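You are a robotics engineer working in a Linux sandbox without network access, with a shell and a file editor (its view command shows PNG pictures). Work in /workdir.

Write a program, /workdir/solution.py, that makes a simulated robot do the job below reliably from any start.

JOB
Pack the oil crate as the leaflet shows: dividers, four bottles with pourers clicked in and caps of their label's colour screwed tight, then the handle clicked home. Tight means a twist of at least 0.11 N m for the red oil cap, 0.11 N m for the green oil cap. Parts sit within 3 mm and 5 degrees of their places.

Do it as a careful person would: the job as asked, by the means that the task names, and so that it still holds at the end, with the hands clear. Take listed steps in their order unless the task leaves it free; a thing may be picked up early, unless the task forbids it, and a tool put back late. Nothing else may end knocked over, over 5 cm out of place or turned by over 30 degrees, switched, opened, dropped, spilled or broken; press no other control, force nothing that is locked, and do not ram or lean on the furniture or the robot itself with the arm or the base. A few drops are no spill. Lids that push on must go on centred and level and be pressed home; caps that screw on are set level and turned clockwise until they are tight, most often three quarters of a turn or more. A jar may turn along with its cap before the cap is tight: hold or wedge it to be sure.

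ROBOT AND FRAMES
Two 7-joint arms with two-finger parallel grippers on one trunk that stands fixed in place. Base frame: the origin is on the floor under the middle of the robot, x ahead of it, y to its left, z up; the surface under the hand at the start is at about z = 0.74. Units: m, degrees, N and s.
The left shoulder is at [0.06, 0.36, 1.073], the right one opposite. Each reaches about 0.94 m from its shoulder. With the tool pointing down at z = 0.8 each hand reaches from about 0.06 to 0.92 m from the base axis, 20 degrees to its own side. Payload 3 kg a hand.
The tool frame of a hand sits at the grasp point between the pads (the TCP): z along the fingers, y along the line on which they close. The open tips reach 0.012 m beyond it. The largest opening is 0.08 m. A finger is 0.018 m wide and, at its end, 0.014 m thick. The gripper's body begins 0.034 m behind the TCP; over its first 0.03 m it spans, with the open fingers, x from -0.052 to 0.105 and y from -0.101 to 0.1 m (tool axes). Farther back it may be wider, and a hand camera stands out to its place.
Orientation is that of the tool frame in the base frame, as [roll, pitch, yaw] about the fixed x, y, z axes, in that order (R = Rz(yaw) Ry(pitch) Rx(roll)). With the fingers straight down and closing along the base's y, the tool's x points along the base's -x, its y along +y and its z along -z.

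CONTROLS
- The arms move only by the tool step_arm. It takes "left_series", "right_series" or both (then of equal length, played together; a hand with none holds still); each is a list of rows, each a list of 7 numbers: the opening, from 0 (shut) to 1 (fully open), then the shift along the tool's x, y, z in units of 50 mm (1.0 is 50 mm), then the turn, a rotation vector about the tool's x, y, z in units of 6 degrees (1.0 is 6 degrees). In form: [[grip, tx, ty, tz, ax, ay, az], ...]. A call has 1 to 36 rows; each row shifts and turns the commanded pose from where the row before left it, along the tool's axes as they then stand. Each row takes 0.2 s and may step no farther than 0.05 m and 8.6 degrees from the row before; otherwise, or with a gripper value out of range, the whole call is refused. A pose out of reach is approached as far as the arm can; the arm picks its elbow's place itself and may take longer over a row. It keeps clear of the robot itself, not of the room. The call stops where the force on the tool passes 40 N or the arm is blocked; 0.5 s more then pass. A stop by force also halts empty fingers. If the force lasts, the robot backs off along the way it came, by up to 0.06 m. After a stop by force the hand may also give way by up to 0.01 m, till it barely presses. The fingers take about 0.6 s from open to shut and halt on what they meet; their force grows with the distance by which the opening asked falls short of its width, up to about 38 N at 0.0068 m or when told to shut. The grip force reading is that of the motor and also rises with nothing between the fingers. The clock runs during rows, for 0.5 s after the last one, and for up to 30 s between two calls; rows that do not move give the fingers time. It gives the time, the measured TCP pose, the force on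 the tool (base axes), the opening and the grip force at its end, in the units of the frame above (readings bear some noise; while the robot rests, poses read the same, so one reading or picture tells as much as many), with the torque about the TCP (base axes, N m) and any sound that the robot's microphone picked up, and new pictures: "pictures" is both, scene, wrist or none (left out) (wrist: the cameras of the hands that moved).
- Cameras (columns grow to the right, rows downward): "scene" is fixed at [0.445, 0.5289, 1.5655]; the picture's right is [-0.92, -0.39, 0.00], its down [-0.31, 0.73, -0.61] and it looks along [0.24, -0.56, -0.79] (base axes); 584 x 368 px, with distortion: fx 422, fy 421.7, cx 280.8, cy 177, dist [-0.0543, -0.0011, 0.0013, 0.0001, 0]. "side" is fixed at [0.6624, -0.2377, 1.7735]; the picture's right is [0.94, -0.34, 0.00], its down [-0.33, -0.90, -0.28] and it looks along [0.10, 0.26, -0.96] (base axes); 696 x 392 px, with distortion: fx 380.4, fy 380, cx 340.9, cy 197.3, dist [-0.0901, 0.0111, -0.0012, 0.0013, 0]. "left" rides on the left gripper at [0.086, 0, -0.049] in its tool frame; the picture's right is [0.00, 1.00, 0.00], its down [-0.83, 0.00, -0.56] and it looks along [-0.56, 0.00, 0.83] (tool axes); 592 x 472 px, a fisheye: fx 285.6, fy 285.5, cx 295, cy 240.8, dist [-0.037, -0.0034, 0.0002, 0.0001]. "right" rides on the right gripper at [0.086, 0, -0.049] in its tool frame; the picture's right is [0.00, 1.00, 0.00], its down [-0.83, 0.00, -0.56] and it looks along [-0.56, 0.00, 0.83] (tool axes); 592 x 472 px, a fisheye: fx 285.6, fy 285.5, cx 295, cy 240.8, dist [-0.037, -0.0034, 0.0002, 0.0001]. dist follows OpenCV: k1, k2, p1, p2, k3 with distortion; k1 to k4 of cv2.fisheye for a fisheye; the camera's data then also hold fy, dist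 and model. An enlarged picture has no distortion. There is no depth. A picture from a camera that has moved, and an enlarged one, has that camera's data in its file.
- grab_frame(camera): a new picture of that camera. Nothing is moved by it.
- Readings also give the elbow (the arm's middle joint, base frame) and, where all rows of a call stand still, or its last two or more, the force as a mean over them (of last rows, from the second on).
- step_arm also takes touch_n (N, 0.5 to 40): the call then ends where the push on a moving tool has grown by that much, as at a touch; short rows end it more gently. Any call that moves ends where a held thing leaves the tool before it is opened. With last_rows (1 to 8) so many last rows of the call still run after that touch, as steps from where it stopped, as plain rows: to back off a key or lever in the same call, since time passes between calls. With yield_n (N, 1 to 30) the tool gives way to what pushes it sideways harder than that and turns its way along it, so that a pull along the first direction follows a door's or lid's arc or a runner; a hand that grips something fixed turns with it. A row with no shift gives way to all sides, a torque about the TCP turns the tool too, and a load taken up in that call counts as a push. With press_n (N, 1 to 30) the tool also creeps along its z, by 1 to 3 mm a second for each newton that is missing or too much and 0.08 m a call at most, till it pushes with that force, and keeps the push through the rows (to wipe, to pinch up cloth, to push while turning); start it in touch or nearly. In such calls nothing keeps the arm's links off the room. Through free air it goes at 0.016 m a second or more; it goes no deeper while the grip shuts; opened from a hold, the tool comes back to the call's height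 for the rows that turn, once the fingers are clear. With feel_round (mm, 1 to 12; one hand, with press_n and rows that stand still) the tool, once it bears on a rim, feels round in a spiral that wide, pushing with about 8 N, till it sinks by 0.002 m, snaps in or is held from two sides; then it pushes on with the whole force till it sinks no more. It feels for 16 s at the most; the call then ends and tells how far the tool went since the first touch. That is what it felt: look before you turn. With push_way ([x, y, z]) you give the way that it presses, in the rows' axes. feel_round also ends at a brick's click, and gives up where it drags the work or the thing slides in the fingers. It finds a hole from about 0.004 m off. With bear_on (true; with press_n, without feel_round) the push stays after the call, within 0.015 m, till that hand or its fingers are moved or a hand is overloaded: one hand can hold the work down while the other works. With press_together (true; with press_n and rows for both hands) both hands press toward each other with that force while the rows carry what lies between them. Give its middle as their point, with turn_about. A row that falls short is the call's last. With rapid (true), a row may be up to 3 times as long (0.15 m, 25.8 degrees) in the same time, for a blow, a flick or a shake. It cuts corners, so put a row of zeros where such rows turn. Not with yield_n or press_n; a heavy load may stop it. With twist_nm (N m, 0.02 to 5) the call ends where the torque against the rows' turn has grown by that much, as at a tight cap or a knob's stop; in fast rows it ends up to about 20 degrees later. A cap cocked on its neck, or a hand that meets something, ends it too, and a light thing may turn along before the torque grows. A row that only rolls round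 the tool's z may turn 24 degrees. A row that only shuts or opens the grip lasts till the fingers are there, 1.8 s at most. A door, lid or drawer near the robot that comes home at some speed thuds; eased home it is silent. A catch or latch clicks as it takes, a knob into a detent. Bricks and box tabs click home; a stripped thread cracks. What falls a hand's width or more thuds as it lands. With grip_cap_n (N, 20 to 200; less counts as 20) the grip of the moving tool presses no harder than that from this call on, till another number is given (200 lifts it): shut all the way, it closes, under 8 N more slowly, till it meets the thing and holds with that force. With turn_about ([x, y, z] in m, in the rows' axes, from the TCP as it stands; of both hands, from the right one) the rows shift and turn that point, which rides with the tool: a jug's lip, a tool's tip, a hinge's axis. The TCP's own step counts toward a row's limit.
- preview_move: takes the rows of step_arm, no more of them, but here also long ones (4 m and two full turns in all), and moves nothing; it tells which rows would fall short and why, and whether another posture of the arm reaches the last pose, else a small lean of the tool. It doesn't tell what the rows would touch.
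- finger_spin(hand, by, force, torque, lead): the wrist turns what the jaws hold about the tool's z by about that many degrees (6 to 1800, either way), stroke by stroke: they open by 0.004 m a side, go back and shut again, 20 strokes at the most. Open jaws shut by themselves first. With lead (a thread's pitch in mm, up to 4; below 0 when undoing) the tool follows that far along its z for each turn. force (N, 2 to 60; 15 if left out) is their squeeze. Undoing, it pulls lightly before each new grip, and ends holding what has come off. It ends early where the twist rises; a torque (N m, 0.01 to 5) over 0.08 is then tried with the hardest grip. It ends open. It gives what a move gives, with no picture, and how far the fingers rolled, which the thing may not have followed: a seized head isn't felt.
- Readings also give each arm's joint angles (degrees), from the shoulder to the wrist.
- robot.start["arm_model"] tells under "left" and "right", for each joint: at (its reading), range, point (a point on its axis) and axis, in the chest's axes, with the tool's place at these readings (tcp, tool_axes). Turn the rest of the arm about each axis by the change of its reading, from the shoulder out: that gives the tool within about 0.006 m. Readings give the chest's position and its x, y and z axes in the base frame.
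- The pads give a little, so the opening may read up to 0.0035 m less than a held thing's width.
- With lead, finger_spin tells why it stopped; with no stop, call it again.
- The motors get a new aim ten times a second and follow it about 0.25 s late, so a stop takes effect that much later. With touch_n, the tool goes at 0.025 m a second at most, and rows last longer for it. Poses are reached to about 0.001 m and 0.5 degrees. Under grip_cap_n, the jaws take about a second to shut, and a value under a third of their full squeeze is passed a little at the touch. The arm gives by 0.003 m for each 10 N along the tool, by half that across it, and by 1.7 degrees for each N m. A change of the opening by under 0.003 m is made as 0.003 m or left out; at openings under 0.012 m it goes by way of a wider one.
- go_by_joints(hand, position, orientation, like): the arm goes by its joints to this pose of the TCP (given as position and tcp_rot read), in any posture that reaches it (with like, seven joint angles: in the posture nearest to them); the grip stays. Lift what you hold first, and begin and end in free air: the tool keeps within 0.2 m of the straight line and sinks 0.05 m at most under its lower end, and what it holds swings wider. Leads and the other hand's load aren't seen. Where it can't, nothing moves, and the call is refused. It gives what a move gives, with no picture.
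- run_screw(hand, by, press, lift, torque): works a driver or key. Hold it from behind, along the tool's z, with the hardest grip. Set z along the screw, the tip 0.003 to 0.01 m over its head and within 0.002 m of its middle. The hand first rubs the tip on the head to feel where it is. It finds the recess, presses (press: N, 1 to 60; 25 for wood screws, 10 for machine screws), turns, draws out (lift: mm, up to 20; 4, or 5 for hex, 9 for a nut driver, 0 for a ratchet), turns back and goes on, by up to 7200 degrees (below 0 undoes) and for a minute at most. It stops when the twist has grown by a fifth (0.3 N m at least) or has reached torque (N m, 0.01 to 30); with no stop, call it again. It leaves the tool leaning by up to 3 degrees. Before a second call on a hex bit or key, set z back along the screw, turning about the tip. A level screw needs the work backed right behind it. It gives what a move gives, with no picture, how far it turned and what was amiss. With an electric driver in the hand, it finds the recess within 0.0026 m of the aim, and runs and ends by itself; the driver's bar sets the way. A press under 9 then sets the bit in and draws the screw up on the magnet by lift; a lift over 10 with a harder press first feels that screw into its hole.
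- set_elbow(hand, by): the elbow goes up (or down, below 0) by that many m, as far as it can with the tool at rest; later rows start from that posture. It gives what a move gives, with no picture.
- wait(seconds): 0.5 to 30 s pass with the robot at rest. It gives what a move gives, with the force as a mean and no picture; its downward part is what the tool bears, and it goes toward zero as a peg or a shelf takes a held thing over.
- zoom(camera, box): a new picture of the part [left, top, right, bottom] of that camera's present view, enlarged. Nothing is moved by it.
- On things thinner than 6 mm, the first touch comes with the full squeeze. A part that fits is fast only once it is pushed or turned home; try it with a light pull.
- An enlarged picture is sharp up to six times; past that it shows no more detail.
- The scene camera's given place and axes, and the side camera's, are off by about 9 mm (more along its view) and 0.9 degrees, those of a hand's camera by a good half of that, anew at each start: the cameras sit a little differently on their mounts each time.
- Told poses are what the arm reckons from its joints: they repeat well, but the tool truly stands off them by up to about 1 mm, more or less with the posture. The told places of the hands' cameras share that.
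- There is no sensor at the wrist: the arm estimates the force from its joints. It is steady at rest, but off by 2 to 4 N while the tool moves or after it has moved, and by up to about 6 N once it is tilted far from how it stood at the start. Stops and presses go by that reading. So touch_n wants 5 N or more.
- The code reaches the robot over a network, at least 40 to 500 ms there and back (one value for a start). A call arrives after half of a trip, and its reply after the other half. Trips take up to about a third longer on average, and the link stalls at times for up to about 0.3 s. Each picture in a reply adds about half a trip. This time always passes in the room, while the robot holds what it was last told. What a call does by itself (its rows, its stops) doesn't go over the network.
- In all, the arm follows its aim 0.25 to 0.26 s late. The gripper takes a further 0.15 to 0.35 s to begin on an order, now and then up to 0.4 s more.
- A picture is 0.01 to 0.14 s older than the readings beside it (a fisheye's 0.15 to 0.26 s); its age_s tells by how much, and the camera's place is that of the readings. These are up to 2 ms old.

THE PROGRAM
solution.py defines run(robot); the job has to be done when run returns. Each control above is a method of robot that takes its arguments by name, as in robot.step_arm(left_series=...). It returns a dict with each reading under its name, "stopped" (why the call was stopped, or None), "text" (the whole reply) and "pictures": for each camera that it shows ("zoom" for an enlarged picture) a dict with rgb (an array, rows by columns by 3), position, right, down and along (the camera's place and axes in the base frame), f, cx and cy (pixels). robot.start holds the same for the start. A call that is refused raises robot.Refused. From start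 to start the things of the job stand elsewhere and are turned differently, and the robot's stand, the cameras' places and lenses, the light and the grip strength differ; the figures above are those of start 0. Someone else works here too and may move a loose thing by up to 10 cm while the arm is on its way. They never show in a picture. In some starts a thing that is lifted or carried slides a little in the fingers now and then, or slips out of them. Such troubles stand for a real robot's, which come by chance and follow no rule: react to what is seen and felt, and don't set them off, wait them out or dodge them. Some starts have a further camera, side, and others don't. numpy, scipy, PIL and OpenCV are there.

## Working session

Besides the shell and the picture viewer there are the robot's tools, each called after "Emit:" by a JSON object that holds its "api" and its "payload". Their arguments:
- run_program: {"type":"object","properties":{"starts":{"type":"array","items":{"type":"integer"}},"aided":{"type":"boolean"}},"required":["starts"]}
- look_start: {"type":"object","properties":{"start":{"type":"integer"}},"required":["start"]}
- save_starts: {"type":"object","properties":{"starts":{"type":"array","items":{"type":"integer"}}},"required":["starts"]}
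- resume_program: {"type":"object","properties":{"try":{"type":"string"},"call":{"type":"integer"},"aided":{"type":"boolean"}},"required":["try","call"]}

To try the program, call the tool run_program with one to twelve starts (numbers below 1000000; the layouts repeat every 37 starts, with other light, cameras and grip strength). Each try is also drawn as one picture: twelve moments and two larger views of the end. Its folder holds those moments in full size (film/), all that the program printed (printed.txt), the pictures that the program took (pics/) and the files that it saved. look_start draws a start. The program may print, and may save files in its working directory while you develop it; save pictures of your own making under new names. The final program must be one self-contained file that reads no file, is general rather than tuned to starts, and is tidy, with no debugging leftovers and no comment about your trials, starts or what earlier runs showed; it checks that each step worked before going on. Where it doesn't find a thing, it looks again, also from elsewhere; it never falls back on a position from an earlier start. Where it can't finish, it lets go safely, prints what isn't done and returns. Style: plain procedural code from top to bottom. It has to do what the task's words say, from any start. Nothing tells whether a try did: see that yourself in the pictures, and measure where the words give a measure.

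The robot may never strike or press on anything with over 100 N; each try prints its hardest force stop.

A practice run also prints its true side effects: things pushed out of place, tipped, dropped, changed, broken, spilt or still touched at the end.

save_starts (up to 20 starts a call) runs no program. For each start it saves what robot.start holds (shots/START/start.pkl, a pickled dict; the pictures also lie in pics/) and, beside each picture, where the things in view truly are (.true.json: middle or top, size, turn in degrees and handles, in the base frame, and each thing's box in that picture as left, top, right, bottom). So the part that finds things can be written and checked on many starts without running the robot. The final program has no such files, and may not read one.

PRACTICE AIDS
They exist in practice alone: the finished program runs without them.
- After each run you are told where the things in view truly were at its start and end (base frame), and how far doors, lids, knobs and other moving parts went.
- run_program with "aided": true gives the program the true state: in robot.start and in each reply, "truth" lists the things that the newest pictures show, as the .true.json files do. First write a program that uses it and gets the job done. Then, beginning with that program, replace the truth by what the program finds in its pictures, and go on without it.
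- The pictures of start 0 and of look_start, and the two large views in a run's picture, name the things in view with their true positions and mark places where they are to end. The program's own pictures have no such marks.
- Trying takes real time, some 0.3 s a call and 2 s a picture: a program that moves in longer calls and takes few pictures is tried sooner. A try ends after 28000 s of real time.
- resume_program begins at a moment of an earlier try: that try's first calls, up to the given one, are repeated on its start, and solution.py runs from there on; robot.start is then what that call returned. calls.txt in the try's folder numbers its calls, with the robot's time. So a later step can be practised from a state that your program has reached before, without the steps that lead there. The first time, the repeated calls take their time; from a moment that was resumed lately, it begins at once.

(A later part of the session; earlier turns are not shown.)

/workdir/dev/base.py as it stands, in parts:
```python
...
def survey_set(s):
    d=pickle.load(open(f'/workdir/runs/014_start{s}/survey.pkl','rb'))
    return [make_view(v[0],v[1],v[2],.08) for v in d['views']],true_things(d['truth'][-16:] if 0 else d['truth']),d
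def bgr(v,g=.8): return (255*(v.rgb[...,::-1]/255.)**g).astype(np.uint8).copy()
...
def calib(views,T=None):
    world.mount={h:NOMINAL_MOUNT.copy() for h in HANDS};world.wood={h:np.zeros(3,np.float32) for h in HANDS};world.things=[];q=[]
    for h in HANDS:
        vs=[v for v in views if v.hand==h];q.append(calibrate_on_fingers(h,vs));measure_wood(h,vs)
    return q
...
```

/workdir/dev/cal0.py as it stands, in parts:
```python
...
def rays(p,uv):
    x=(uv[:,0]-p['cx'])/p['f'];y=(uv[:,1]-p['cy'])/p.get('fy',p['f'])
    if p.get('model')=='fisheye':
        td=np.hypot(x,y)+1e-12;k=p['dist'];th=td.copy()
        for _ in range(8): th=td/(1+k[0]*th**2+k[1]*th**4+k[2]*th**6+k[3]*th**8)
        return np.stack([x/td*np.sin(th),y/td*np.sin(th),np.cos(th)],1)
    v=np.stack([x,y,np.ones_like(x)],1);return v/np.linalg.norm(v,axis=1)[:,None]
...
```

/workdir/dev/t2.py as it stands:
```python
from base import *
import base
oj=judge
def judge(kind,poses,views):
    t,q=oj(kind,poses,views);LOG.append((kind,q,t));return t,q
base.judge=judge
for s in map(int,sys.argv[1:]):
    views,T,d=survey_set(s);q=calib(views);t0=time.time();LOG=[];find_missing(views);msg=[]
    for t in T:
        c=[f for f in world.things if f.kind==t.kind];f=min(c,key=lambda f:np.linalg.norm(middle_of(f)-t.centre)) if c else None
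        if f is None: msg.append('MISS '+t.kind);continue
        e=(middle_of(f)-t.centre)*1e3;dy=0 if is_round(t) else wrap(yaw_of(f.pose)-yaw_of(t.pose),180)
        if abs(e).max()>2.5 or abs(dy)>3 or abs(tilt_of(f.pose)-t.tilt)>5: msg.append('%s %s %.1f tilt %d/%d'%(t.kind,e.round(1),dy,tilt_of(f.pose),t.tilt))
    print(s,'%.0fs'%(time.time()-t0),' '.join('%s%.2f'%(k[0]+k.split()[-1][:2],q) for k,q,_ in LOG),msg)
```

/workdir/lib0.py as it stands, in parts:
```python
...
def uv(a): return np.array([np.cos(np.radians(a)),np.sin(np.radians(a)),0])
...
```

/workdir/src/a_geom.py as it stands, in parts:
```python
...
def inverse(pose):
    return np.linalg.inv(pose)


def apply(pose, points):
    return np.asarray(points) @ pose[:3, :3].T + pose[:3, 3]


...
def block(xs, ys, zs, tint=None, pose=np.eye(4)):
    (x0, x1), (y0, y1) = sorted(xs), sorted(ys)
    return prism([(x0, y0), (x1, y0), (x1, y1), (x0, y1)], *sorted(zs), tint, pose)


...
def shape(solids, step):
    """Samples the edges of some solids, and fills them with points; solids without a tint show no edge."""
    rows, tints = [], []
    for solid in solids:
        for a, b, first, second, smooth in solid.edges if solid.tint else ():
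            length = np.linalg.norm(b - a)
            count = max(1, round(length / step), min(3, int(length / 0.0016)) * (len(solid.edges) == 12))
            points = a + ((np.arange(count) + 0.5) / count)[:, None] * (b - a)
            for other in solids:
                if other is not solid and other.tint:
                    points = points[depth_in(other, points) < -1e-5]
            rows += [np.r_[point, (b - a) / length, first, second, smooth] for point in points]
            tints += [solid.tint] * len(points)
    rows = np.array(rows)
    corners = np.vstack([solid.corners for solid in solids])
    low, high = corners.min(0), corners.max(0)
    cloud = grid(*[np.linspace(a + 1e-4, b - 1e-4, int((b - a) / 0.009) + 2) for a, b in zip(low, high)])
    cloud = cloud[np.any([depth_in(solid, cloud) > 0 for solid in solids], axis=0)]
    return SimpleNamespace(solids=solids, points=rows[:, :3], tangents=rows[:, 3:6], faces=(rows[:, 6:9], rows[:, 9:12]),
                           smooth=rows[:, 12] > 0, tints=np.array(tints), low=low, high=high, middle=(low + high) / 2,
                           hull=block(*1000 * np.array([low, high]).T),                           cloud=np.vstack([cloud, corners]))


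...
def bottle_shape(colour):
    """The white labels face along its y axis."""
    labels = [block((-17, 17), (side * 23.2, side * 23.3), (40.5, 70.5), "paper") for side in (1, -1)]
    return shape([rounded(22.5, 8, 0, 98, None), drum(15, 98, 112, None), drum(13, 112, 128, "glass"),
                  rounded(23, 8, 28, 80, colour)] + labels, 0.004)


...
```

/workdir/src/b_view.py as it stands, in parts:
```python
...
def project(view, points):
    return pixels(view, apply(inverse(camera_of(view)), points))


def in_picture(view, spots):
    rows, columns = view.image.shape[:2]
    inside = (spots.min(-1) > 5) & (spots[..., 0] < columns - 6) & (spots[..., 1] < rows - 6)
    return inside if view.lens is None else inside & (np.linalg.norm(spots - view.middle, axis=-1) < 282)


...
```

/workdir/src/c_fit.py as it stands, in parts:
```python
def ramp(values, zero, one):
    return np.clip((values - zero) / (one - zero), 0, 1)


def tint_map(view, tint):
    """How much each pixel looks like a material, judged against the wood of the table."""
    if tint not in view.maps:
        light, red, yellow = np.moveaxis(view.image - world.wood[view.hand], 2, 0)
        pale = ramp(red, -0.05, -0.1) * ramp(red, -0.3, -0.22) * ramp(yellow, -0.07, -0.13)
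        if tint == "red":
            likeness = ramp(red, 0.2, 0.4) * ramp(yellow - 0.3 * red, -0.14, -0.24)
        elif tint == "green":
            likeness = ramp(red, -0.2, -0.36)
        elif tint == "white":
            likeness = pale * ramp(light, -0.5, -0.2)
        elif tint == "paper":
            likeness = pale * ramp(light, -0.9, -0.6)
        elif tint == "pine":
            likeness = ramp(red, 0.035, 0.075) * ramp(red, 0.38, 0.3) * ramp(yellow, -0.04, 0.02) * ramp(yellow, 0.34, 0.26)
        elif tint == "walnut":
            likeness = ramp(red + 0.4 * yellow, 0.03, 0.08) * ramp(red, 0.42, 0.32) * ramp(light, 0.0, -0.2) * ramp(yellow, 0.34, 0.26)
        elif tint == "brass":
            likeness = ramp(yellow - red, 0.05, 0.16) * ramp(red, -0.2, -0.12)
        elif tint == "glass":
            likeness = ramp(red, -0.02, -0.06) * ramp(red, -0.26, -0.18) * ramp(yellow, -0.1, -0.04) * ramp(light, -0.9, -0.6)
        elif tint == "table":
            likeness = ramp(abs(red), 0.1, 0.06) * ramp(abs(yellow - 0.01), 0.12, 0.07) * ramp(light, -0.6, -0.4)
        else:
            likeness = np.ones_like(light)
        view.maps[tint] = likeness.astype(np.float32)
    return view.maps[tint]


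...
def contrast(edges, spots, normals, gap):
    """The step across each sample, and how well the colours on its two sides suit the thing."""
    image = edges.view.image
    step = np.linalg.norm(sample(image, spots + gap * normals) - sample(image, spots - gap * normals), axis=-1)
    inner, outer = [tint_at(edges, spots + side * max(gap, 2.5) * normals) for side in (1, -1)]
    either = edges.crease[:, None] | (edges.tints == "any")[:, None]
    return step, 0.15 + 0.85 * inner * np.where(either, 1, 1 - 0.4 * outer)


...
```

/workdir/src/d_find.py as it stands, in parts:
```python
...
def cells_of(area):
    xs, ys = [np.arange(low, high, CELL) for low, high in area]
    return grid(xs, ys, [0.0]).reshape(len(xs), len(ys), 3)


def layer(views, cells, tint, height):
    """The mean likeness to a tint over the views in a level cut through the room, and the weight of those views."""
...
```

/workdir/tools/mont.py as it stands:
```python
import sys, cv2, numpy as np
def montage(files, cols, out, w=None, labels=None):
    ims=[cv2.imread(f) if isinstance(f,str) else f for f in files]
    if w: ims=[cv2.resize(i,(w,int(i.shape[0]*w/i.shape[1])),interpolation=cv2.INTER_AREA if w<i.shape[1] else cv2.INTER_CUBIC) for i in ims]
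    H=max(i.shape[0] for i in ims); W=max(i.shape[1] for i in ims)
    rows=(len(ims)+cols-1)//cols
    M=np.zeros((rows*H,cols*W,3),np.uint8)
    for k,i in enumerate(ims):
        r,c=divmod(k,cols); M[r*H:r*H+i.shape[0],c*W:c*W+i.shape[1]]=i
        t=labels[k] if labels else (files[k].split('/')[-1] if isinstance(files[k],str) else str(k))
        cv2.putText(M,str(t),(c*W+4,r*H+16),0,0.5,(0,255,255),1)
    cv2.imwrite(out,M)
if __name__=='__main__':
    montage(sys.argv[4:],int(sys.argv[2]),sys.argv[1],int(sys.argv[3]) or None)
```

View /workdir/view/maps0.png

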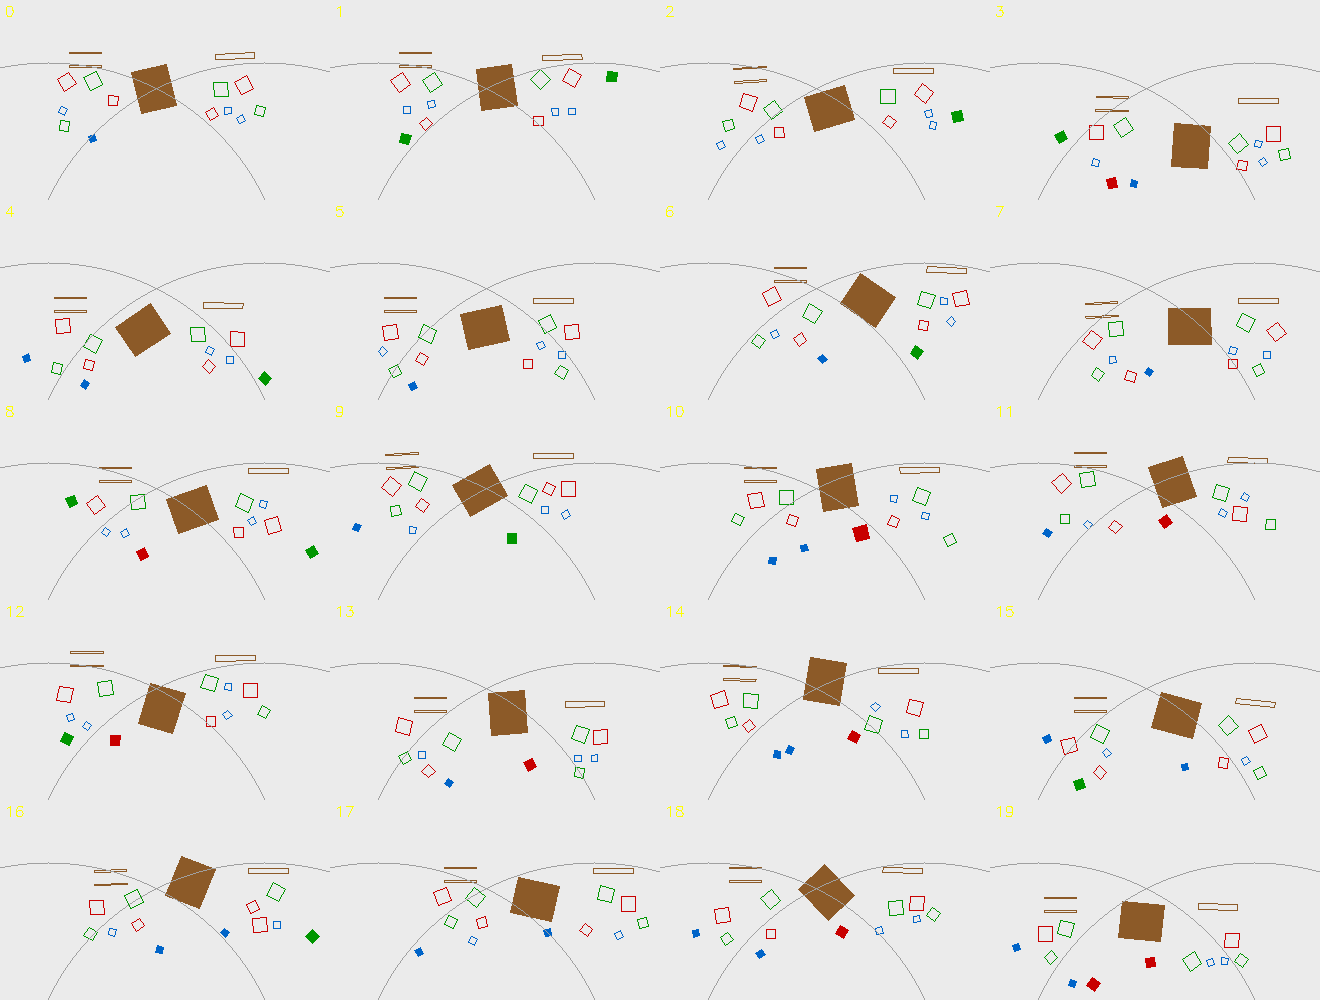

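View /workdir/view/maps1.png

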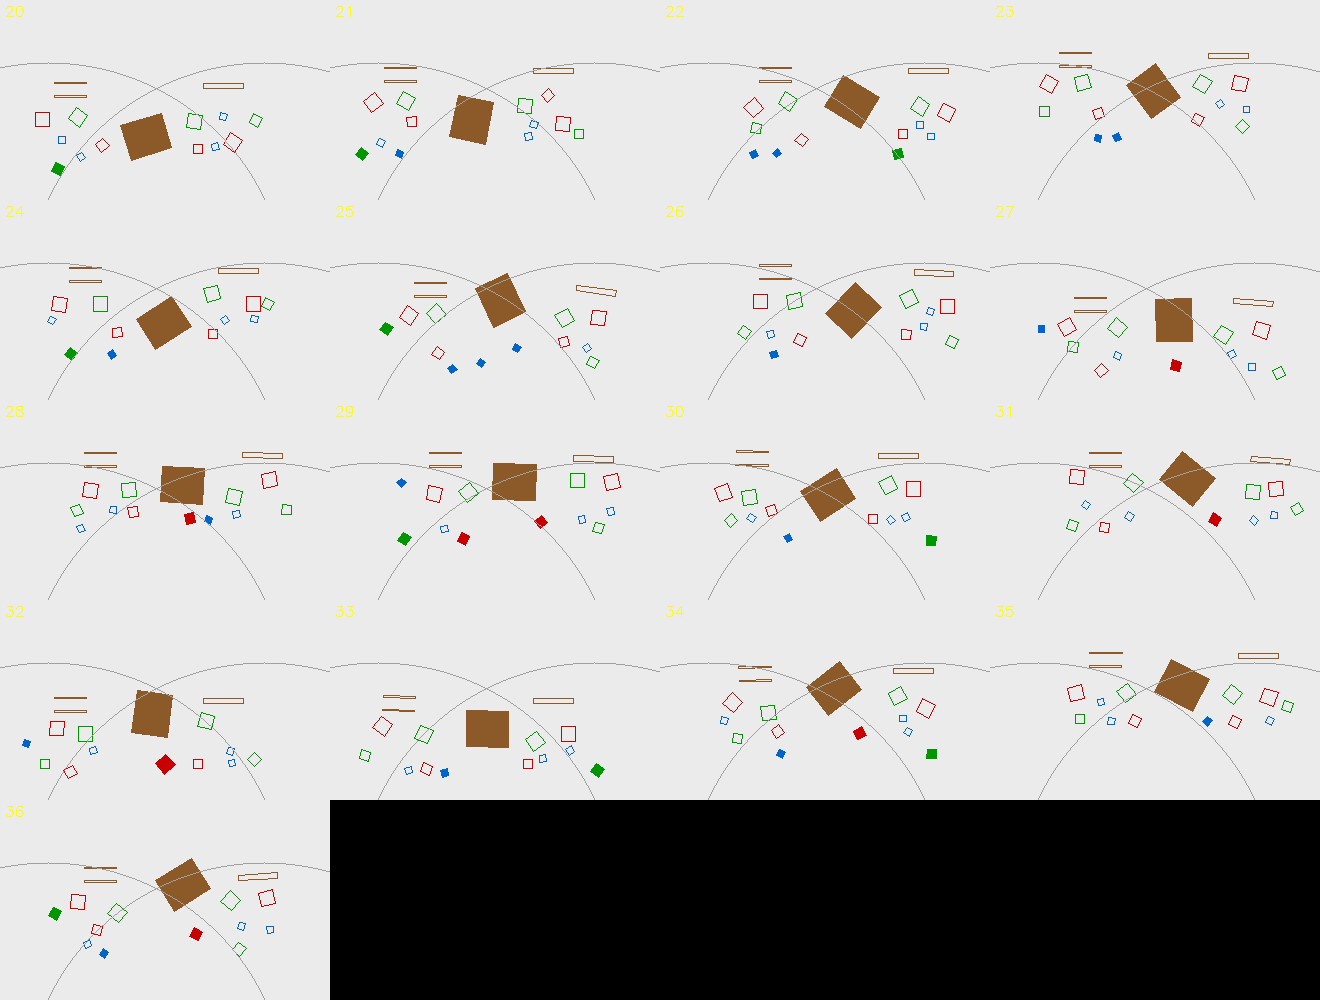

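```bash
cd /workdir/dev; cat > t3.py <<'E'
from base import *
ims=[]
for s in [0,3,6,7,9,12]:
    views,T,d=survey_set(s);calib(views)
    cells=cells_of(((0.3,1.15),(-0.85,0.7)))
    tot=np.zeros(cells.shape[:2]+(3,));st=[]
    for v in views:
        P=cells+TABLE*UP;uv=project(v,P);rays=apply(inverse(v.tool),P)-world.mount[v.hand][:3,3]
        ok=in_picture(v,uv)&(rays[...,2]>-0.85*rays[...,0])
        im=cv2.remap(bgr(v),uv.astype(np.float32),None,cv2.INTER_LINEAR).astype(np.float32);im[~ok]=np.nan;st.append(im)
    med=np.nan_to_num(np.nanmedian(st,axis=0)).astype(np.uint8)
    tl,w=layer(views,cells,'table',TABLE)
    ims+= [med[::-1,::-1],cv2.cvtColor((tl*255).astype(np.uint8),cv2.COLOR_GRAY2BGR)[::-1,::-1]]
montage([np.ascontiguousarray(i) for i in ims],4,'../view/a.png',460,[str(i) for i in range(12)])
E
python t3.py 2>&1 | tail -3
```

```text
/workdir/dev/t3.py:11: RuntimeWarning: All-NaN slice encountered
  med=np.nan_to_num(np.nanmedian(st,axis=0)).astype(np.uint8)
```

View /workdir/view/a.png

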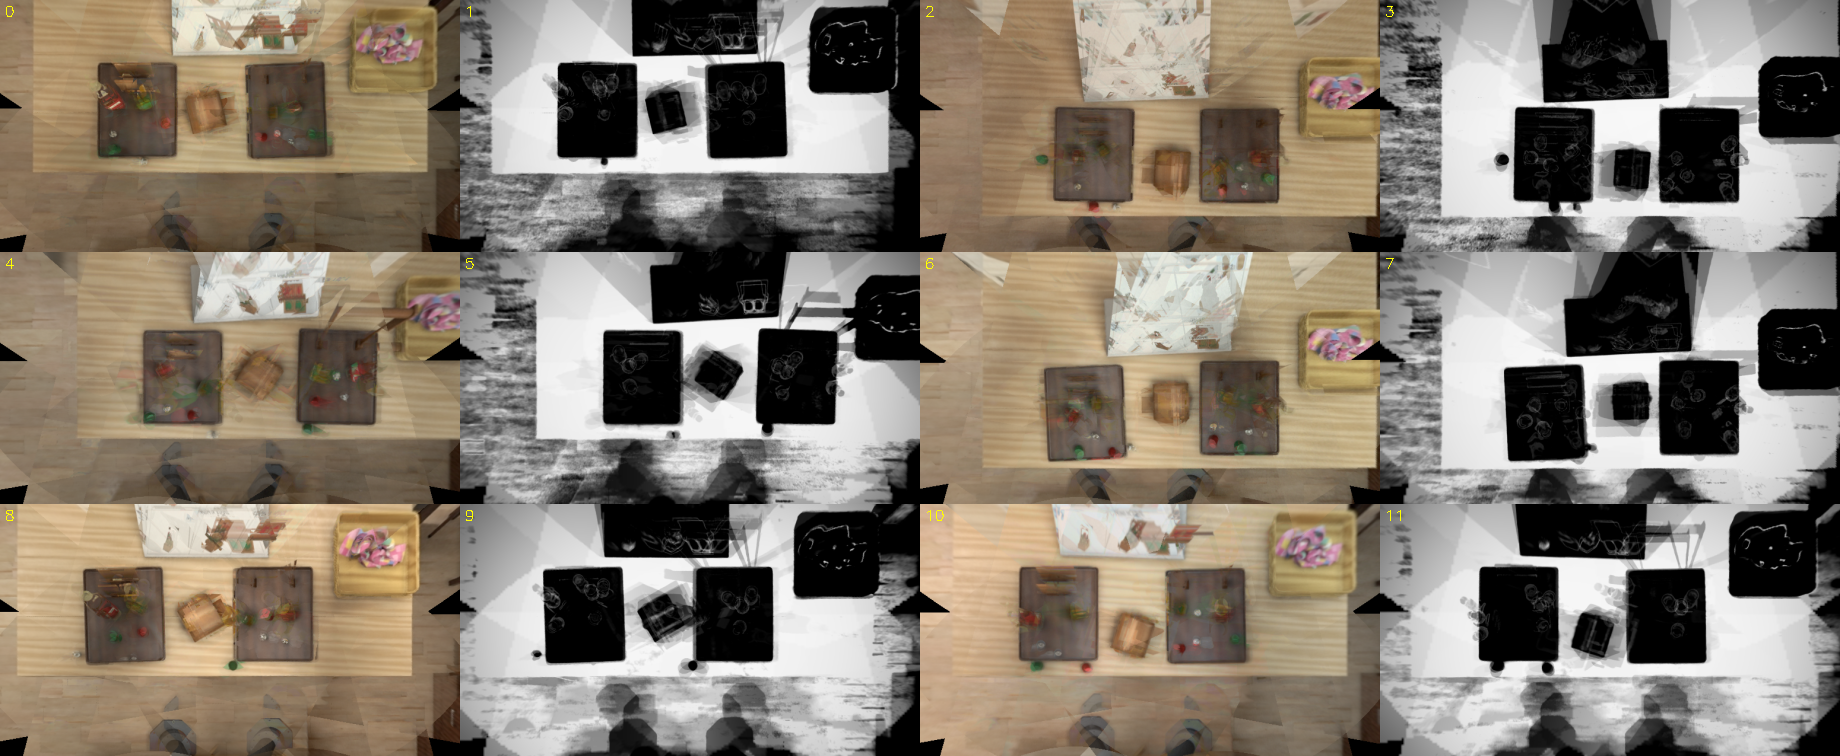

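```bash
cd /workdir; python tools/mont.py view/a.png 4 480 runs/009_start20/{leftperilla,leftperillaz,rightsesame,rightsesamez,div0,div0z,div1,div1z}.png runs/010_start20/{leftp0,leftp0z,rightp1cz}.png runs/012_start20/h1.png
```

```text
(no output)
```

View /workdir/view/a.png

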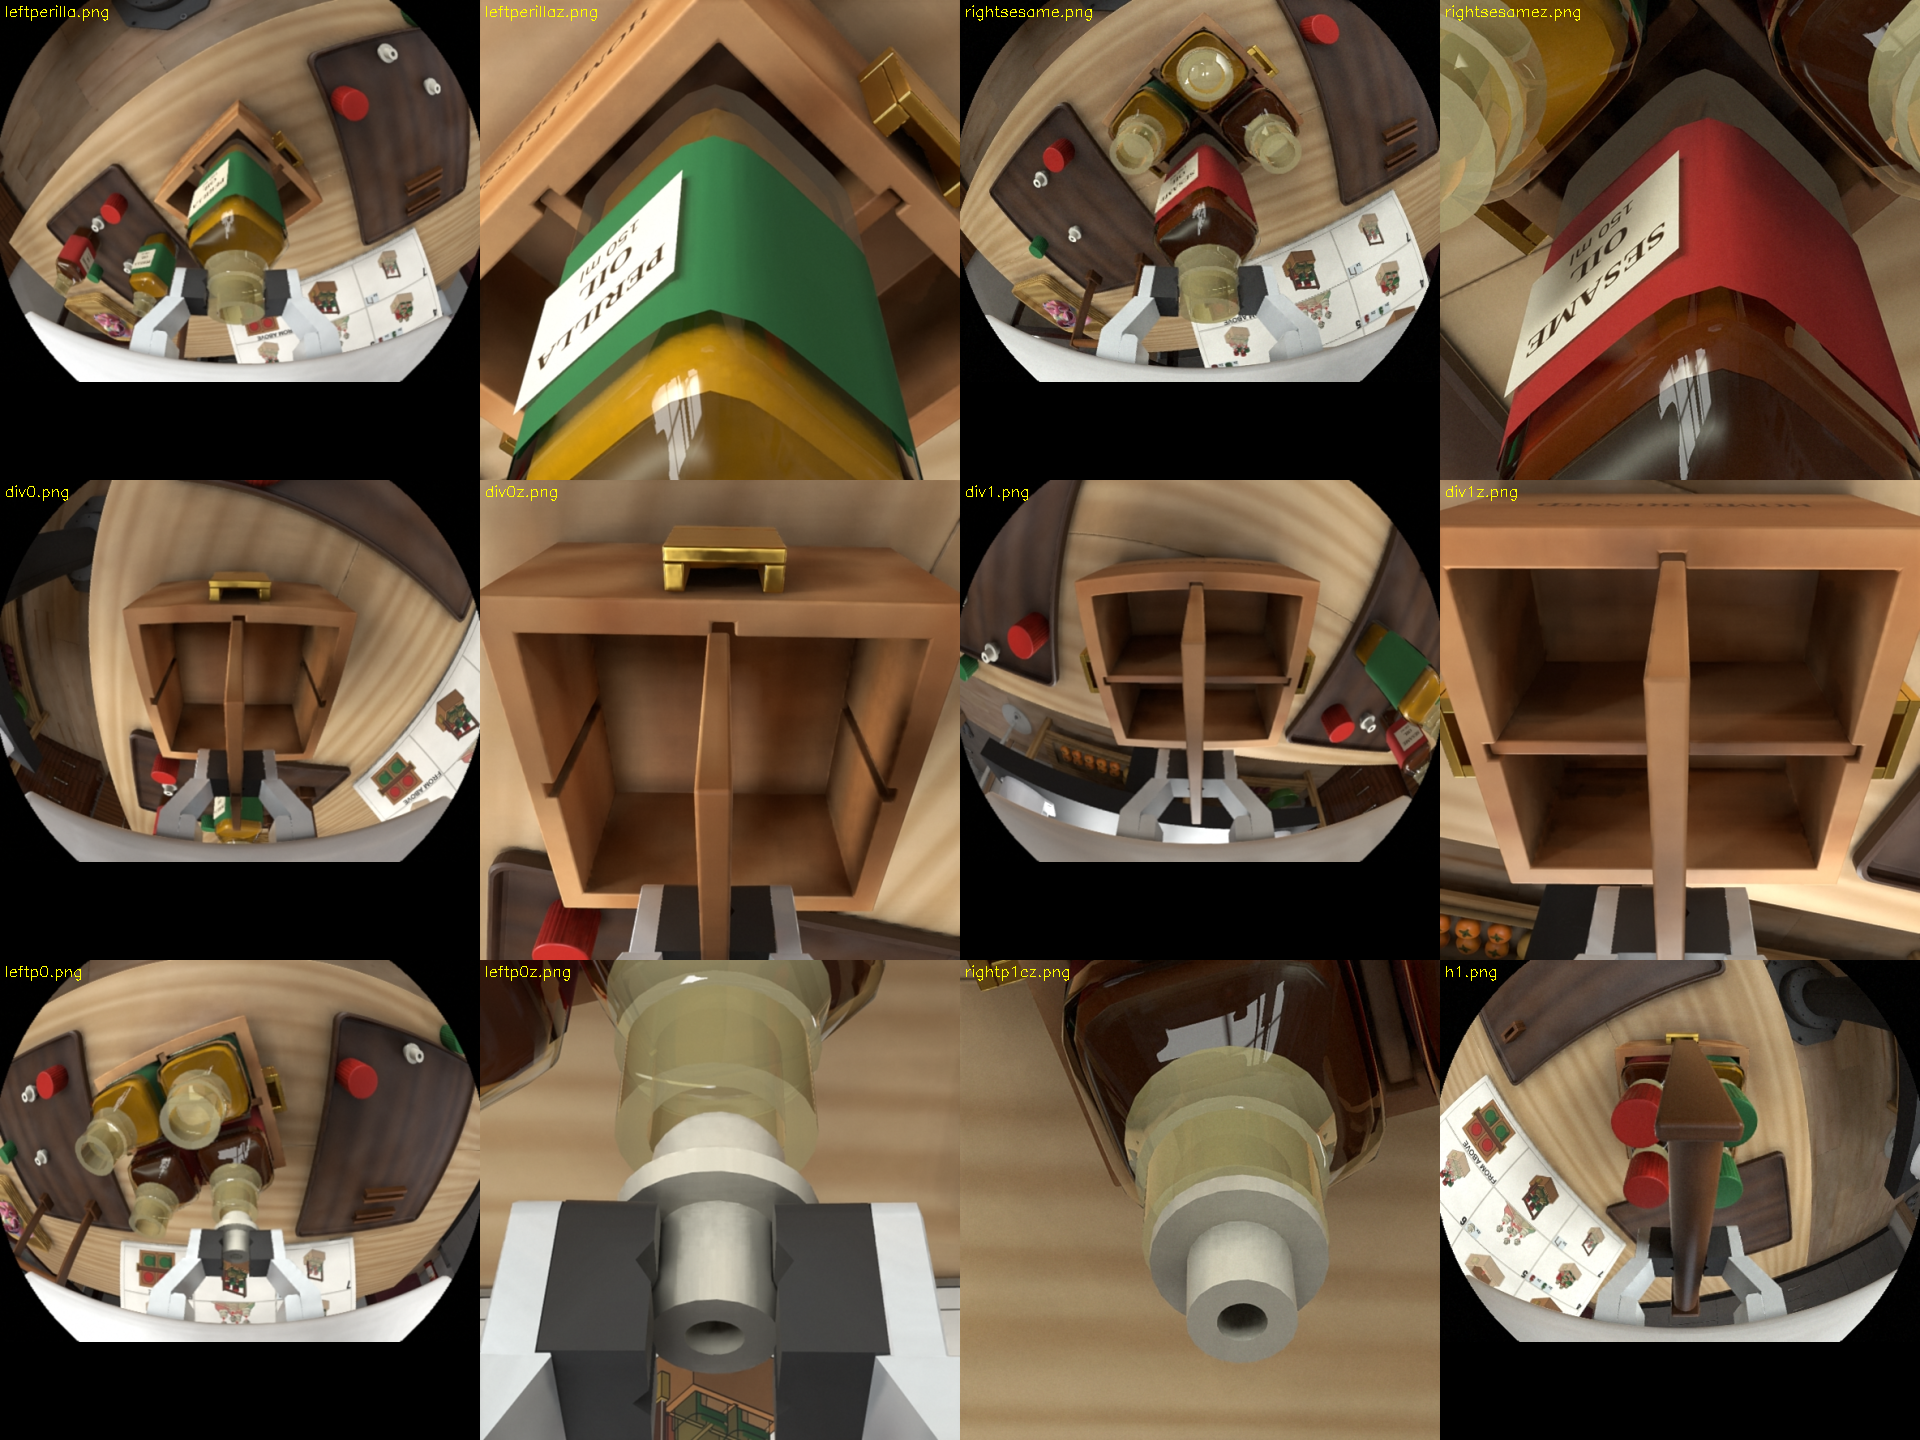

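```bash
cd /workdir; python - <<'E'
import re
a=open('src/a_geom.py').read()
a=a.replace('''block((-17, 17), (side * 23.2, side * 23.3), (40.5, 70.5), "paper")''','''block((-17, 17), (side * 22, side * 23.3), (40.5, 70.5), "any")''')
a=a.replace('''hull=block(*1000 * np.array([low, high]).T),                           cloud''','''hull=block(*1000 * np.array([low, high]).T), cloud''')
open('src/a_geom.py','w').write(a)
c=open('src/c_fit.py').read()
c=c.replace('''        elif tint == "paper":
            likeness = pale * ramp(light, -0.9, -0.6)
''','')
c=c.replace('''    either = edges.crease[:, None] | (edges.tints == "any")[:, None]
    return step, 0.15 + 0.85 * inner * np.where(either, 1, 1 - 0.4 * outer)''','''    either = edges.crease[:, None] | (edges.tints == "any")[:, None]
    return step, 0.15 + 0.85 * np.where(either, np.maximum(inner, outer), inner * (1 - 0.4 * outer))''')
open('src/c_fit.py','w').write(c)
E
cd dev; (python t2.py 0 1 2 3 4 6 > /tmp/o1 2>&1 &) ; python t2.py 7 8 9 10 11 12; sleep 20; cat /tmp/o1
```

```text
7 38s ccr0.75 rbo0.60 rbo0.64 gbo0.67 gbo0.52 hha0.66 ddi0.70 ddi0.81 rca0.99 rca0.95 gca0.96 gca1.02 ppo0.81 ppo0.86 ppo0.84 ppo0.88 ['divider [-0.9 -0.7 -2.6] -0.4 tilt 180/180', 'red bottle [-1.4 -0.2 -3.2] 0.6 tilt 0/0', 'pourer [-1.2  0.1  4.3] 0.0 tilt 0/0', 'red cap [-2.1  0.3 -3. ] 0.0 tilt 0/0']
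8 38s ccr0.67 rbo0.63 rbo0.65 gbo0.73 gbo0.66 hha0.65 ddi0.79 ddi0.72 rca0.90 rca0.81 gca0.91 gca0.83 ppo0.85 ppo0.90 ppo0.77 ppo0.78 []
9 38s ccr0.80 rbo0.75 rbo0.66 gbo0.67 gbo0.72 hha0.64 ddi0.76 ddi-1.00 ddi0.75 rca1.02 rca1.02 gca1.04 gca0.98 ppo0.87 ppo0.85 ppo0.84 ppo0.89 []
10 39s ccr0.78 rbo0.58 rbo0.70 gbo0.64 gbo0.63 hha0.76 ddi0.78 ddi0.74 rca0.96 rca1.01 gca0.99 gca0.98 ppo0.93 ppo0.73 ppo0.93 ppo0.87 ['pourer [-1.2 -0.8  2.6] 0.0 tilt 0/0', 'red cap [-0.9 -1.5 -2.6] 0.0 tilt 0/0']
11 42s ccr0.78 rbo0.66 rbo0.64 gbo0.61 gbo0.65 hha0.68 ddi0.45 ddi0.19 ddi0.75 ddi0.41 ddi0.22 ddi-1.00 ddi0.75 rca0.80 rca0.99 gca1.00 gca1.01 ppo0.83 ppo0.86 ppo0.89 ppo0.89 ['divider [ 1.2 -0.1 -3.7] 0.2 tilt 180/180', 'green bottle [ 0.7 -0.1 -2.6] 1.3 tilt 0/0', 'red cap [-1.3 -1.2 -2.7] 0.0 tilt 0/0']
12 22s ccr0.59 rbo0.52 rbo0.57 gbo0.61 gbo0.46 hha0.56 ddi0.66 ddi0.70 rca0.79 rca0.91 gca1.01 gca0.84 ppo0.71 ppo0.75 ppo0.84 ppo0.84 ['divider [ 3.   1.5 -5.2] -0.1 tilt 0/0', 'divider [ 3.8 -0.  -3.1] 0.2 tilt 179/180', 'red bottle [ 0.1  0.9 -2.7] -2.3 tilt 0/0', 'green bottle [ 1.7  0.4 -4.2] 0.2 tilt 0/0', 'green bottle [ 1.7  2.8 -2.1] 0.2 tilt 0/0', 'pourer [-0.5  0.3 -3.1] 0.0 tilt 0/0', 'red cap [ 0.3  2.8 -1.5] 0.0 tilt 0/0', 'green cap [-0.3  1.4 -5.1] 0.0 tilt 0/0', 'green cap [-0.6 -0.2 -2.6] 0.0 tilt 0/0']
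0 40s ccr0.75 rbo0.70 rbo0.66 gbo0.66 gbo0.66 hha0.67 ddi0.82 ddi0.44 ddi-1.00 ddi0.83 rca1.01 rca1.02 gca1.01 gca0.95 ppo0.91 ppo0.88 ppo0.88 ppo0.92 []
1 39s ccr0.59 rbo0.65 rbo0.58 gbo0.71 gbo0.51 hha0.66 ddi0.75 ddi0.72 rca0.85 rca0.99 gca0.95 gca0.86 ppo0.72 ppo0.86 ppo0.77 ppo0.86 ['divider [ 1.9  1.6 -3.4] 0.0 tilt 0/0', 'divider [ 3.1  1.1 -3.1] 0.2 tilt 180/180', 'green bottle [ 1.2  0.5 -3.9] -0.5 tilt 0/0', 'pourer [-0.6  1.2 -3.2] 0.0 tilt 0/0', 'red cap [-0.5  0.7 -3.2] 0.0 tilt 0/0', 'pourer [-0.2  0.9 -3.3] 0.0 tilt 0/0', 'green cap [-0.3  1.6 -3.8] 0.0 tilt 0/0']
2 40s ccr0.78 rbo0.67 rbo0.64 gbo0.64 gbo0.48 hha0.65 ddi0.79 ddi0.78 rca0.93 rca0.94 gca0.90 gca0.91 ppo0.81 ppo0.82 ppo0.81 ppo0.48 ppo0.77 ['red bottle [-0.   0.1 -2.3] 3.1 tilt 0/0', 'green bottle [-0.6 -0.1 -3.2] 0.5 tilt 0/0']
3 28s ccr0.78 rbo0.68 rbo0.64 gbo0.66 gbo0.61 hha0.66 ddi0.79 ddi0.83 rca0.87 rca1.01 gca1.01 gca1.00 ppo0.84 ppo0.86 ppo0.86 ppo0.86 ['pourer [0.1 0.4 3.2] 0.0 tilt 0/0']
4 41s ccr0.81 rbo0.76 rbo0.63 gbo0.64 gbo0.69 hha0.66 ddi0.79 ddi0.80 rca1.04 rca1.03 gca0.94 gca1.01 ppo0.80 ppo0.84 ppo0.90 ppo0.42 ppo0.49 ppo0.85 []
6 25s ccr0.69 rbo0.60 rbo0.69 gbo0.62 gbo0.59 hha0.61 ddi0.75 ddi0.69 rca0.85 rca0.99 gca0.92 gca0.77 ppo0.80 ppo0.74 ppo0.62 ppo0.82 ['crate [-0.5 -0.1 -3.2] -0.2 tilt 0/0', 'green bottle [ 0.  -1.1 -2.7] 1.6 tilt 0/0', 'pourer [-1.7 -3.3 -0.9] 0.0 tilt 0/0', 'red cap [-2.1  0.2 -3.3] 0.0 tilt 0/0', 'pourer [-2.  -0.8  3.2] 0.0 tilt 70/112', 'pourer [-1.  -1.4 -3. ] 0.0 tilt 0/0', 'green cap [-2.5 -0.5 -2.8] 0.0 tilt 0/0']
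```

```bash
cd /workdir; cat runs/011_start20/solution.py | sed -n '/^HOME/,$p'; cut -c1-330 runs/011_start20/printed.txt | head -40; echo; cut -c1-400 runs/012_start20/printed.txt | head -12; head -5 runs/013_start20/calls.txt | cut -c1-200; tail -3 runs/013_start20/calls.txt | cut -c1-200
```

```text
HOME={'left':[0.45,0.4,1.1],'right':[0.45,-0.4,1.1]}
def run(robot):
    setup(robot); upd(robot.wait(seconds=0.5)); tru('side')
    B=things('bottle');P=things('oil cap');H=things('handle')[0];C=things('gift')[0]
    h='left'
    for b in things('sesame'):
        q=at(b['centre'],0.895)
        go(h,at(q,0.95),0,g=0.3);go(h,q);grip(h,0)
        r=upd(robot.step_arm(left_series=[[0,0,0,0,0,0,0]]*10,press_n=30));brief(r,h,'press');print(r.keys())
        brief(grip(h,0.3),h,'open');shift(h,V(0,0,0.05))
    for h in ('left','right'):
        sg=1 if h=='left' else -1
        for k,(bn,cn) in enumerate((('sesame','red'),('perilla','green'))):
            b=max(things(bn),key=lambda t:sg*t['centre'][1])
            t=max(things(cn+' oil cap'),key=lambda t:sg*t['centre'][1])
            p=at(t['centre'],t['foot_top_z'][1]-0.003)
            go(h,at(p,0.95),0,g=0.65);go(h,p);brief(grip(h,0),h,'grip');go(h,at(p,0.94))
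            y=near(h,p,0,1,ycentre(h,b['centre'])+140)
            q=at(b['centre'],0.876+0.045)
            go(h,at(q,0.94),y);go(h,q,y);go(h,q,y);hz(h,f'{h}c{k}',(0,0,0.02),70)
            brief(shift(h,V(0,0,-0.04),n=12,touch_n=6),h,'touch')
            if k==0:
                r=upd(robot.finger_spin(hand=h,by=720,force=20,torque=0.15,lead=3));brief(r,h,'spin');print(extra(r))
            else:
                for i in range(12):
                    r=upd(robot.step_arm(**{h+'_series':[[0,0,0,0,0,0,1.2]]*3},press_n=5,twist_nm=0.15));brief(r,h,' turn')
                    if r['stopped']:break
                brief(upd(robot.wait(seconds=0.5)),h,'wait')
            grip(h,0.5);shift(h,V(0,0,0.05));hz(h,f'{h}c{k}c',(0,0,0.07),60)
        go(h,HOME[h],0)
    print([(t['name'],t['centre'],t['yaw'],t['tilt'],t['foot_top_z']) for t in tru('side') if 'cap' in t['name'] or 'pourer' in t['name']])
press t 268.5 [0.6302, 0.0666, 0.8923] [-179.5, 1.0, 180.0] F [-5.9, 4.6, 31.9] T [-0.01, 0.14, 0.01] w 0.0118 37.0 ['heard: snap']
dict_keys(['stopped', 'text', 'clock', 'left_position', 'left_tcp_rot', 'left_wrist_force', 'left_mean force', 'left_torque', 'left_gripper_width', 'left_grip_force', 'left_joint angles', 'left_elbow', 'right_position', 'right_tcp_rot', 'right_wrist_force', 'right_mean force', 'right_torque', 'right_gripper_width', 'right_grip_f
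open t 270.4 [0.6304, 0.0666, 0.8925] [-179.5, 0.9, 180.0] F [1.5, 1.7, 0.3] T [-0.13, 0.0, -0.04] w 0.0237 0.0 []
press t 278.0 [0.6457, 0.0141, 0.892] [-179.8, 0.7, -179.9] F [-5.0, 4.6, 30.3] T [0.15, 0.21, -0.12] w 0.0115 36.9 ['heard: snap']
dict_keys(['stopped', 'text', 'clock', 'left_position', 'left_tcp_rot', 'left_wrist_force', 'left_mean force', 'left_torque', 'left_gripper_width', 'left_grip_force', 'left_joint angles', 'left_elbow', 'right_position', 'right_tcp_rot', 'right_wrist_force', 'right_mean force', 'right_torque', 'right_gripper_width', 'right_grip_f
open t 280.9 [0.6464, 0.0131, 0.8928] [-179.9, -0.2, -179.9] F [0.8, 0.3, 0.6] T [0.01, 0.24, -0.08] w 0.0237 0.0 []
grip t 286.8 [0.5827, 0.1796, 0.7721] [-179.9, 0.1, -179.9] F [0.7, 1.6, 0.9] T [-0.21, 0.05, -0.04] w 0.0307 37.3 []
touch t 294.0 [0.629, 0.0678, 0.9058] [179.6, -0.1, -168.3] F [1.3, 1.0, 0.6] T [0.02, 0.25, 0.06] w 0.0307 37.0 ["stopped in row 7 (left hand): the force on the tool changed by as much as was asked; the commanded pose now lies on the row's line, as far along as th"]
spin t 337.2 [0.6292, 0.0664, 0.9002] [-179.3, 0.3, 11.6] F [1.2, 0.4, 2.0] T [-0.04, 0.07, 0.06] w 0.0477 0.0 ['fingers rolled: 720.0', 'strokes: 5']
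['fingers rolled: 720.0', 'strokes: 5']
grip t 348.7 [0.5023, 0.3258, 0.7664] [-179.9, 0.1, -179.8] F [1.7, 0.5, 1.2] T [0.0, 0.28, -0.04] w 0.0314 37.2 []
touch t 356.9 [0.5772, 0.052, 0.9051] [180.0, 0.2, -168.1] F [0.4, 1.3, 1.1] T [-0.06, 0.06, -0.09] w 0.0314 37.5 ["stopped in row 7 (left hand): the force on the tool changed by as much as was asked; the commanded pose now lies on the row's line, as far along as th"]
 turn t 358.5 [0.5773, 0.0513, 0.9021] [179.9, 0.1, 170.6] F [2.4, 0.6, 4.8] T [-0.12, 0.09, -0.06] w 0.0314 36.8 []
 turn t 359.8 [0.5769, 0.0517, 0.8995] [-180.0, -0.1, 148.7] F [-0.6, 1.8, 6.2] T [-0.22, 0.07, -0.02] w 0.0314 37.3 []
 turn t 361.0 [0.5769, 0.0519, 0.8992] [179.9, -0.1, 127.1] F [-0.2, 1.2, 4.4] T [-0.11, 0.14, -0.04] w 0.0314 37.1 []
 turn t 362.2 [0.5776, 0.0518, 0.8992] [179.9, -0.3, 105.3] F [0.1, 3.3, 6.4] T [-0.06, 0.26, -0.07] w 0.0314 36.9 []
 turn t 363.4 [0.5778, 0.0518, 0.899] [179.9, -0.4, 84.0] F [0.7, 1.3, 4.9] T [0.03, -0.1, -0.05] w 0.0314 36.9 []
 turn t 364.7 [0.5776, 0.0518, 0.8988] [180.0, -0.6, 62.1] F [3.2, 1.5, 2.5] T [-0.14, -0.01, -0.07] w 0.0314 36.8 []
 turn t 365.9 [0.5782, 0.0519, 0.8983] [-179.9, -0.2, 40.6] F [3.2, 3.7, 5.2] T [-0.2, -0.05, -0.05] w 0.0314 37.0 []
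 turn t 367.1 [0.5777, 0.0516, 0.8981] [-179.9, -0.3, 19.0] F [4.7, 1.8, 2.8] T [-0.29, -0.06, -0.16] w 0.0314 37.2 []
 turn t 368.3 [0.5773, 0.0515, 0.8981] [-179.8, -0.1, -2.4] F [4.6, 0.7, 3.3] T [-0.22, -0.06, -0.11] w 0.0314 36.6 []
 turn t 369.6 [0.5773, 0.0509, 0.8976] [-179.7, 0.2, -24.2] F [1.7, 0.7, 5.4] T [-0.07, 0.11, -0.04] w 0.0314 37.3 []
 turn t 370.8 [0.5772, 0.0512, 0.8974] [180.0, 0.2, -45.8] F [1.4, -0.6, 2.4] T [-0.13, 0.14, -0.07] w 0.0314 36.7 []
 turn t 372.0 [0.5768, 0.0514, 0.8973] [-179.9, 0.0, -67.4] F [2.8, -0.4, 2.7] T [-0.31, 0.08, -0.16] w 0.0314 37.2 []
wait t 373.1 [0.5769, 0.0516, 0.8976] [-179.9, 0.0, -67.3] F [2.4, -0.4, 2.2] T [-0.33, 0.07, -0.15] w 0.0314 37.4 []
grip t 389.4 [0.5697, -0.14, 0.772] [179.9, -0.3, 179.9] F [0.8, -2.5, 0.2] T [0.29, -0.24, 0.05] w 0.0314 36.5 []
touch t 397.0 [0.6442, 0.0158, 0.9001] [179.9, -0.1, -168.2] F [0.9, -1.1, 1.2] T [0.08, -0.21, -0.04] w 0.0314 37.6 ["stopped in row 8 (right hand): the force on the tool changed by as much as was asked; the commanded pose now lies on the row's line, as far along as t"]
spin t 450.6 [0.6445, 0.0152, 0.8949] [179.8, -0.4, -168.2] F [0.5, -1.4, 0.3] T [0.13, -0.37, -0.1] w 0.0483 0.0 ['fingers rolled: 720.0', 'strokes: 6']
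['fingers rolled: 720.0', 'strokes: 6']
grip t 459.3 [0.6657, -0.3319, 0.7724] [-180.0, -0.1, 179.8] F [0.6, -1.3, 1.3] T [0.22, -0.19, -0.08] w 0.0314 37.2 []
touch t 468.0 [0.5932, -0.0006, 0.9004] [-179.8, -0.3, -168.0] F [1.1, -1.6, 1.4] T [0.16, -0.16, -0.13] w 0.0314 36.7 ["stopped in row 9 (right hand): the force on the tool changed by as much as was asked; the commanded pose now lies on the row's line, as far along as t"]
 turn t 469.7 [0.593, -0.0003, 0.9002] [-179.8, -0.2, 170.6] F [-0.1, -2.2, 4.5] T [0.13, -0.25, -0.17] w 0.0314 37.0 []
 turn t 471.1 [0.5929, -0.0001, 0.9001] [-179.9, 0.0, 152.7] F [0.5, -0.5, 1.4] T [0.12, -0.19, -0.08] w 0.0314 37.5 ['stopped in row 3 (right hand): the torque grew by the amount asked; the commanded pose is now the measured one']
wait t 472.2 [0.593, -0.0001, 0.9001] [-179.9, 0.0, 152.7] F [0.5, -0.7, 1.0] T [0.14, -0.2, -0.07] w 0.0314 37.6 []
[('oil pourer', [0.629, 0.067, 0.879], -91.0, 0, [0.867, 0.89]), ('red oil cap', [0.629, 0.067, 0.884], -44.0, 0, [0.869, 0.899]), ('oil pourer', [0.593, 0.001, 0.879], -105.0, 0, [0.867, 0.89]), ('red oil cap', [0.644, 0.016, 0.882], -75.0, 0, [0.867, 0.897]), ('oil pourer', [0.577, 0.051, 0.879], -136.0, 0, [0.867, 0.89]), ('g

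spin 0.12 t 536.1 [0.6291, 0.0665, 0.8944] [-179.5, 0.4, -164.6] F [-0.2, -0.3, 1.0] T [0.02, -0.2, -0.11] w 0.0477 0.0 ['fingers rolled: 602.0', 'strokes: 6', 'stopped: the twist at the wrist rose to the torque asked for']
{'stopped': 'the twist at the wrist rose to the torque asked for', 'clock': 536.1, 'fingers rolled': 602.0, 'strokes': 6, 'pictures': {}}
[('oil gif', [0.61, 0.033, 0.773], -75.0), ('sesame ', [0.629, 0.066, 0.812], -75.0), ('sesame ', [0.642, 0.014, 0.812], 105.0), ('perilla', [0.577, 0.053, 0.812], 105.0), ('perilla', [0.591, 0.001, 0.812], -75.0), ('red oil', [0.629, 0.066, 0.879], 61.0), ('red oil', [0.642, 0.014, 0.882], -88.0), ('green o', [0.577, 0.053, 0.886], 146.0), ('green o', [0.591, 0.001, 0.888], -150.0)]
spin 0.2 t 581.4 [0.6422, 0.016, 0.8954] [-179.5, -0.1, -110.8] F [-0.6, -0.9, 0.5] T [0.08, -0.23, -0.11] w 0.0486 0.0 ['fingers rolled: 362.0', 'strokes: 5', 'stopped: the twist at the wrist rose to the torque asked for']
{'stopped': 'the twist at the wrist rose to the torque asked for', 'clock': 581.4, 'fingers rolled': 362.0, 'strokes': 5, 'pictures': {}}
[('oil gif', [0.608, 0.034, 0.773], -74.0), ('sesame ', [0.627, 0.066, 0.812], -74.0), ('sesame ', [0.642, 0.015, 0.812], 104.0), ('perilla', [0.575, 0.053, 0.812], 106.0), ('perilla', [0.59, 0.002, 0.812], -75.0), ('red oil', [0.627, 0.066, 0.879], 62.0), ('red oil', [0.642, 0.015, 0.879], -81.0), ('green o', [0.575, 0.053, 0.886], 147.0), ('green o', [0.59, 0.002, 0.888], -161.0)]
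spin 0.3 t 661.9 [0.5755, 0.0509, 0.895] [179.9, -0.3, -120.7] F [0.5, -1.4, 0.8] T [0.04, -0.22, -0.04] w 0.0486 0.1 ['fingers rolled: 865.0', 'strokes: 8', 'stopped: the twist at the wrist rose to the torque asked for']
{'stopped': 'the twist at the wrist rose to the torque asked for', 'clock': 661.9, 'fingers rolled': 865.0, 'strokes': 8, 'pictures': {}}
[('oil gif', [0.608, 0.034, 0.773], -75.0), ('sesame ', [0.627, 0.066, 0.812], -75.0), ('sesame ', [0.641, 0.015, 0.812], 104.0), ('perilla', [0.576, 0.053, 0.812], 103.0), ('perilla', [0.588, 0.001, 0.812], -75.0), ('red oil', [0.627, 0.066, 0.879], 61.0), ('red oil', [0.641, 0.015, 0.879], -81.0), ('green o', [0.576, 0.053, 0.879], 46.0), ('green o', [0.588, 0.001, 0.886], 72.0)]
spin 0.6 t 743.9 [0.5901, 0.002, 0.8945] [-179.8, 0.2, 164.6] F [0.7, -1.4, -0.1] T [-0.03, -0.15, -0.09] w 0.0483 0.0 ['fingers rolled: 920.0', 'strokes: 8', 'stopped: it turns too hard, or the strokes slip, at about 0.50 N m']
{'stopped': 'it turns too hard, or the strokes slip, at about 0.50 N m', 'clock': 743.9, 'fingers rolled': 920.0, 'strokes': 8, 'pictures': {}}
[('oil gif', [0.623, 0.017, 0.773], -113.0), ('sesame ', [0.658, 0.031, 0.812], -113.0), ('sesame ', [0.637, -0.018, 0.812], 66.0), ('perilla', [0.61, 0.052, 0.812], 67.0), ('perilla', [0.589, 0.003, 0.812], -116.0), ('red oil', [0.658, 0.031, 0.879], 23.0), ('red oil', [0.637, -0.018, 0.879], -119.0), ('green o', [0.61, 0.052, 0.879], 11.0), ('green o', [0.589, 0.003, 0.879], -150.0)]
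1 1.8 s step_arm
2 3.7 s step_arm
3 4.7 s step_arm
4 5.9 s step_arm
5 6.9 s step_arm
352 784.5 s grab_frame
353 784.7 s zoom
354 788.2 s step_arm
```

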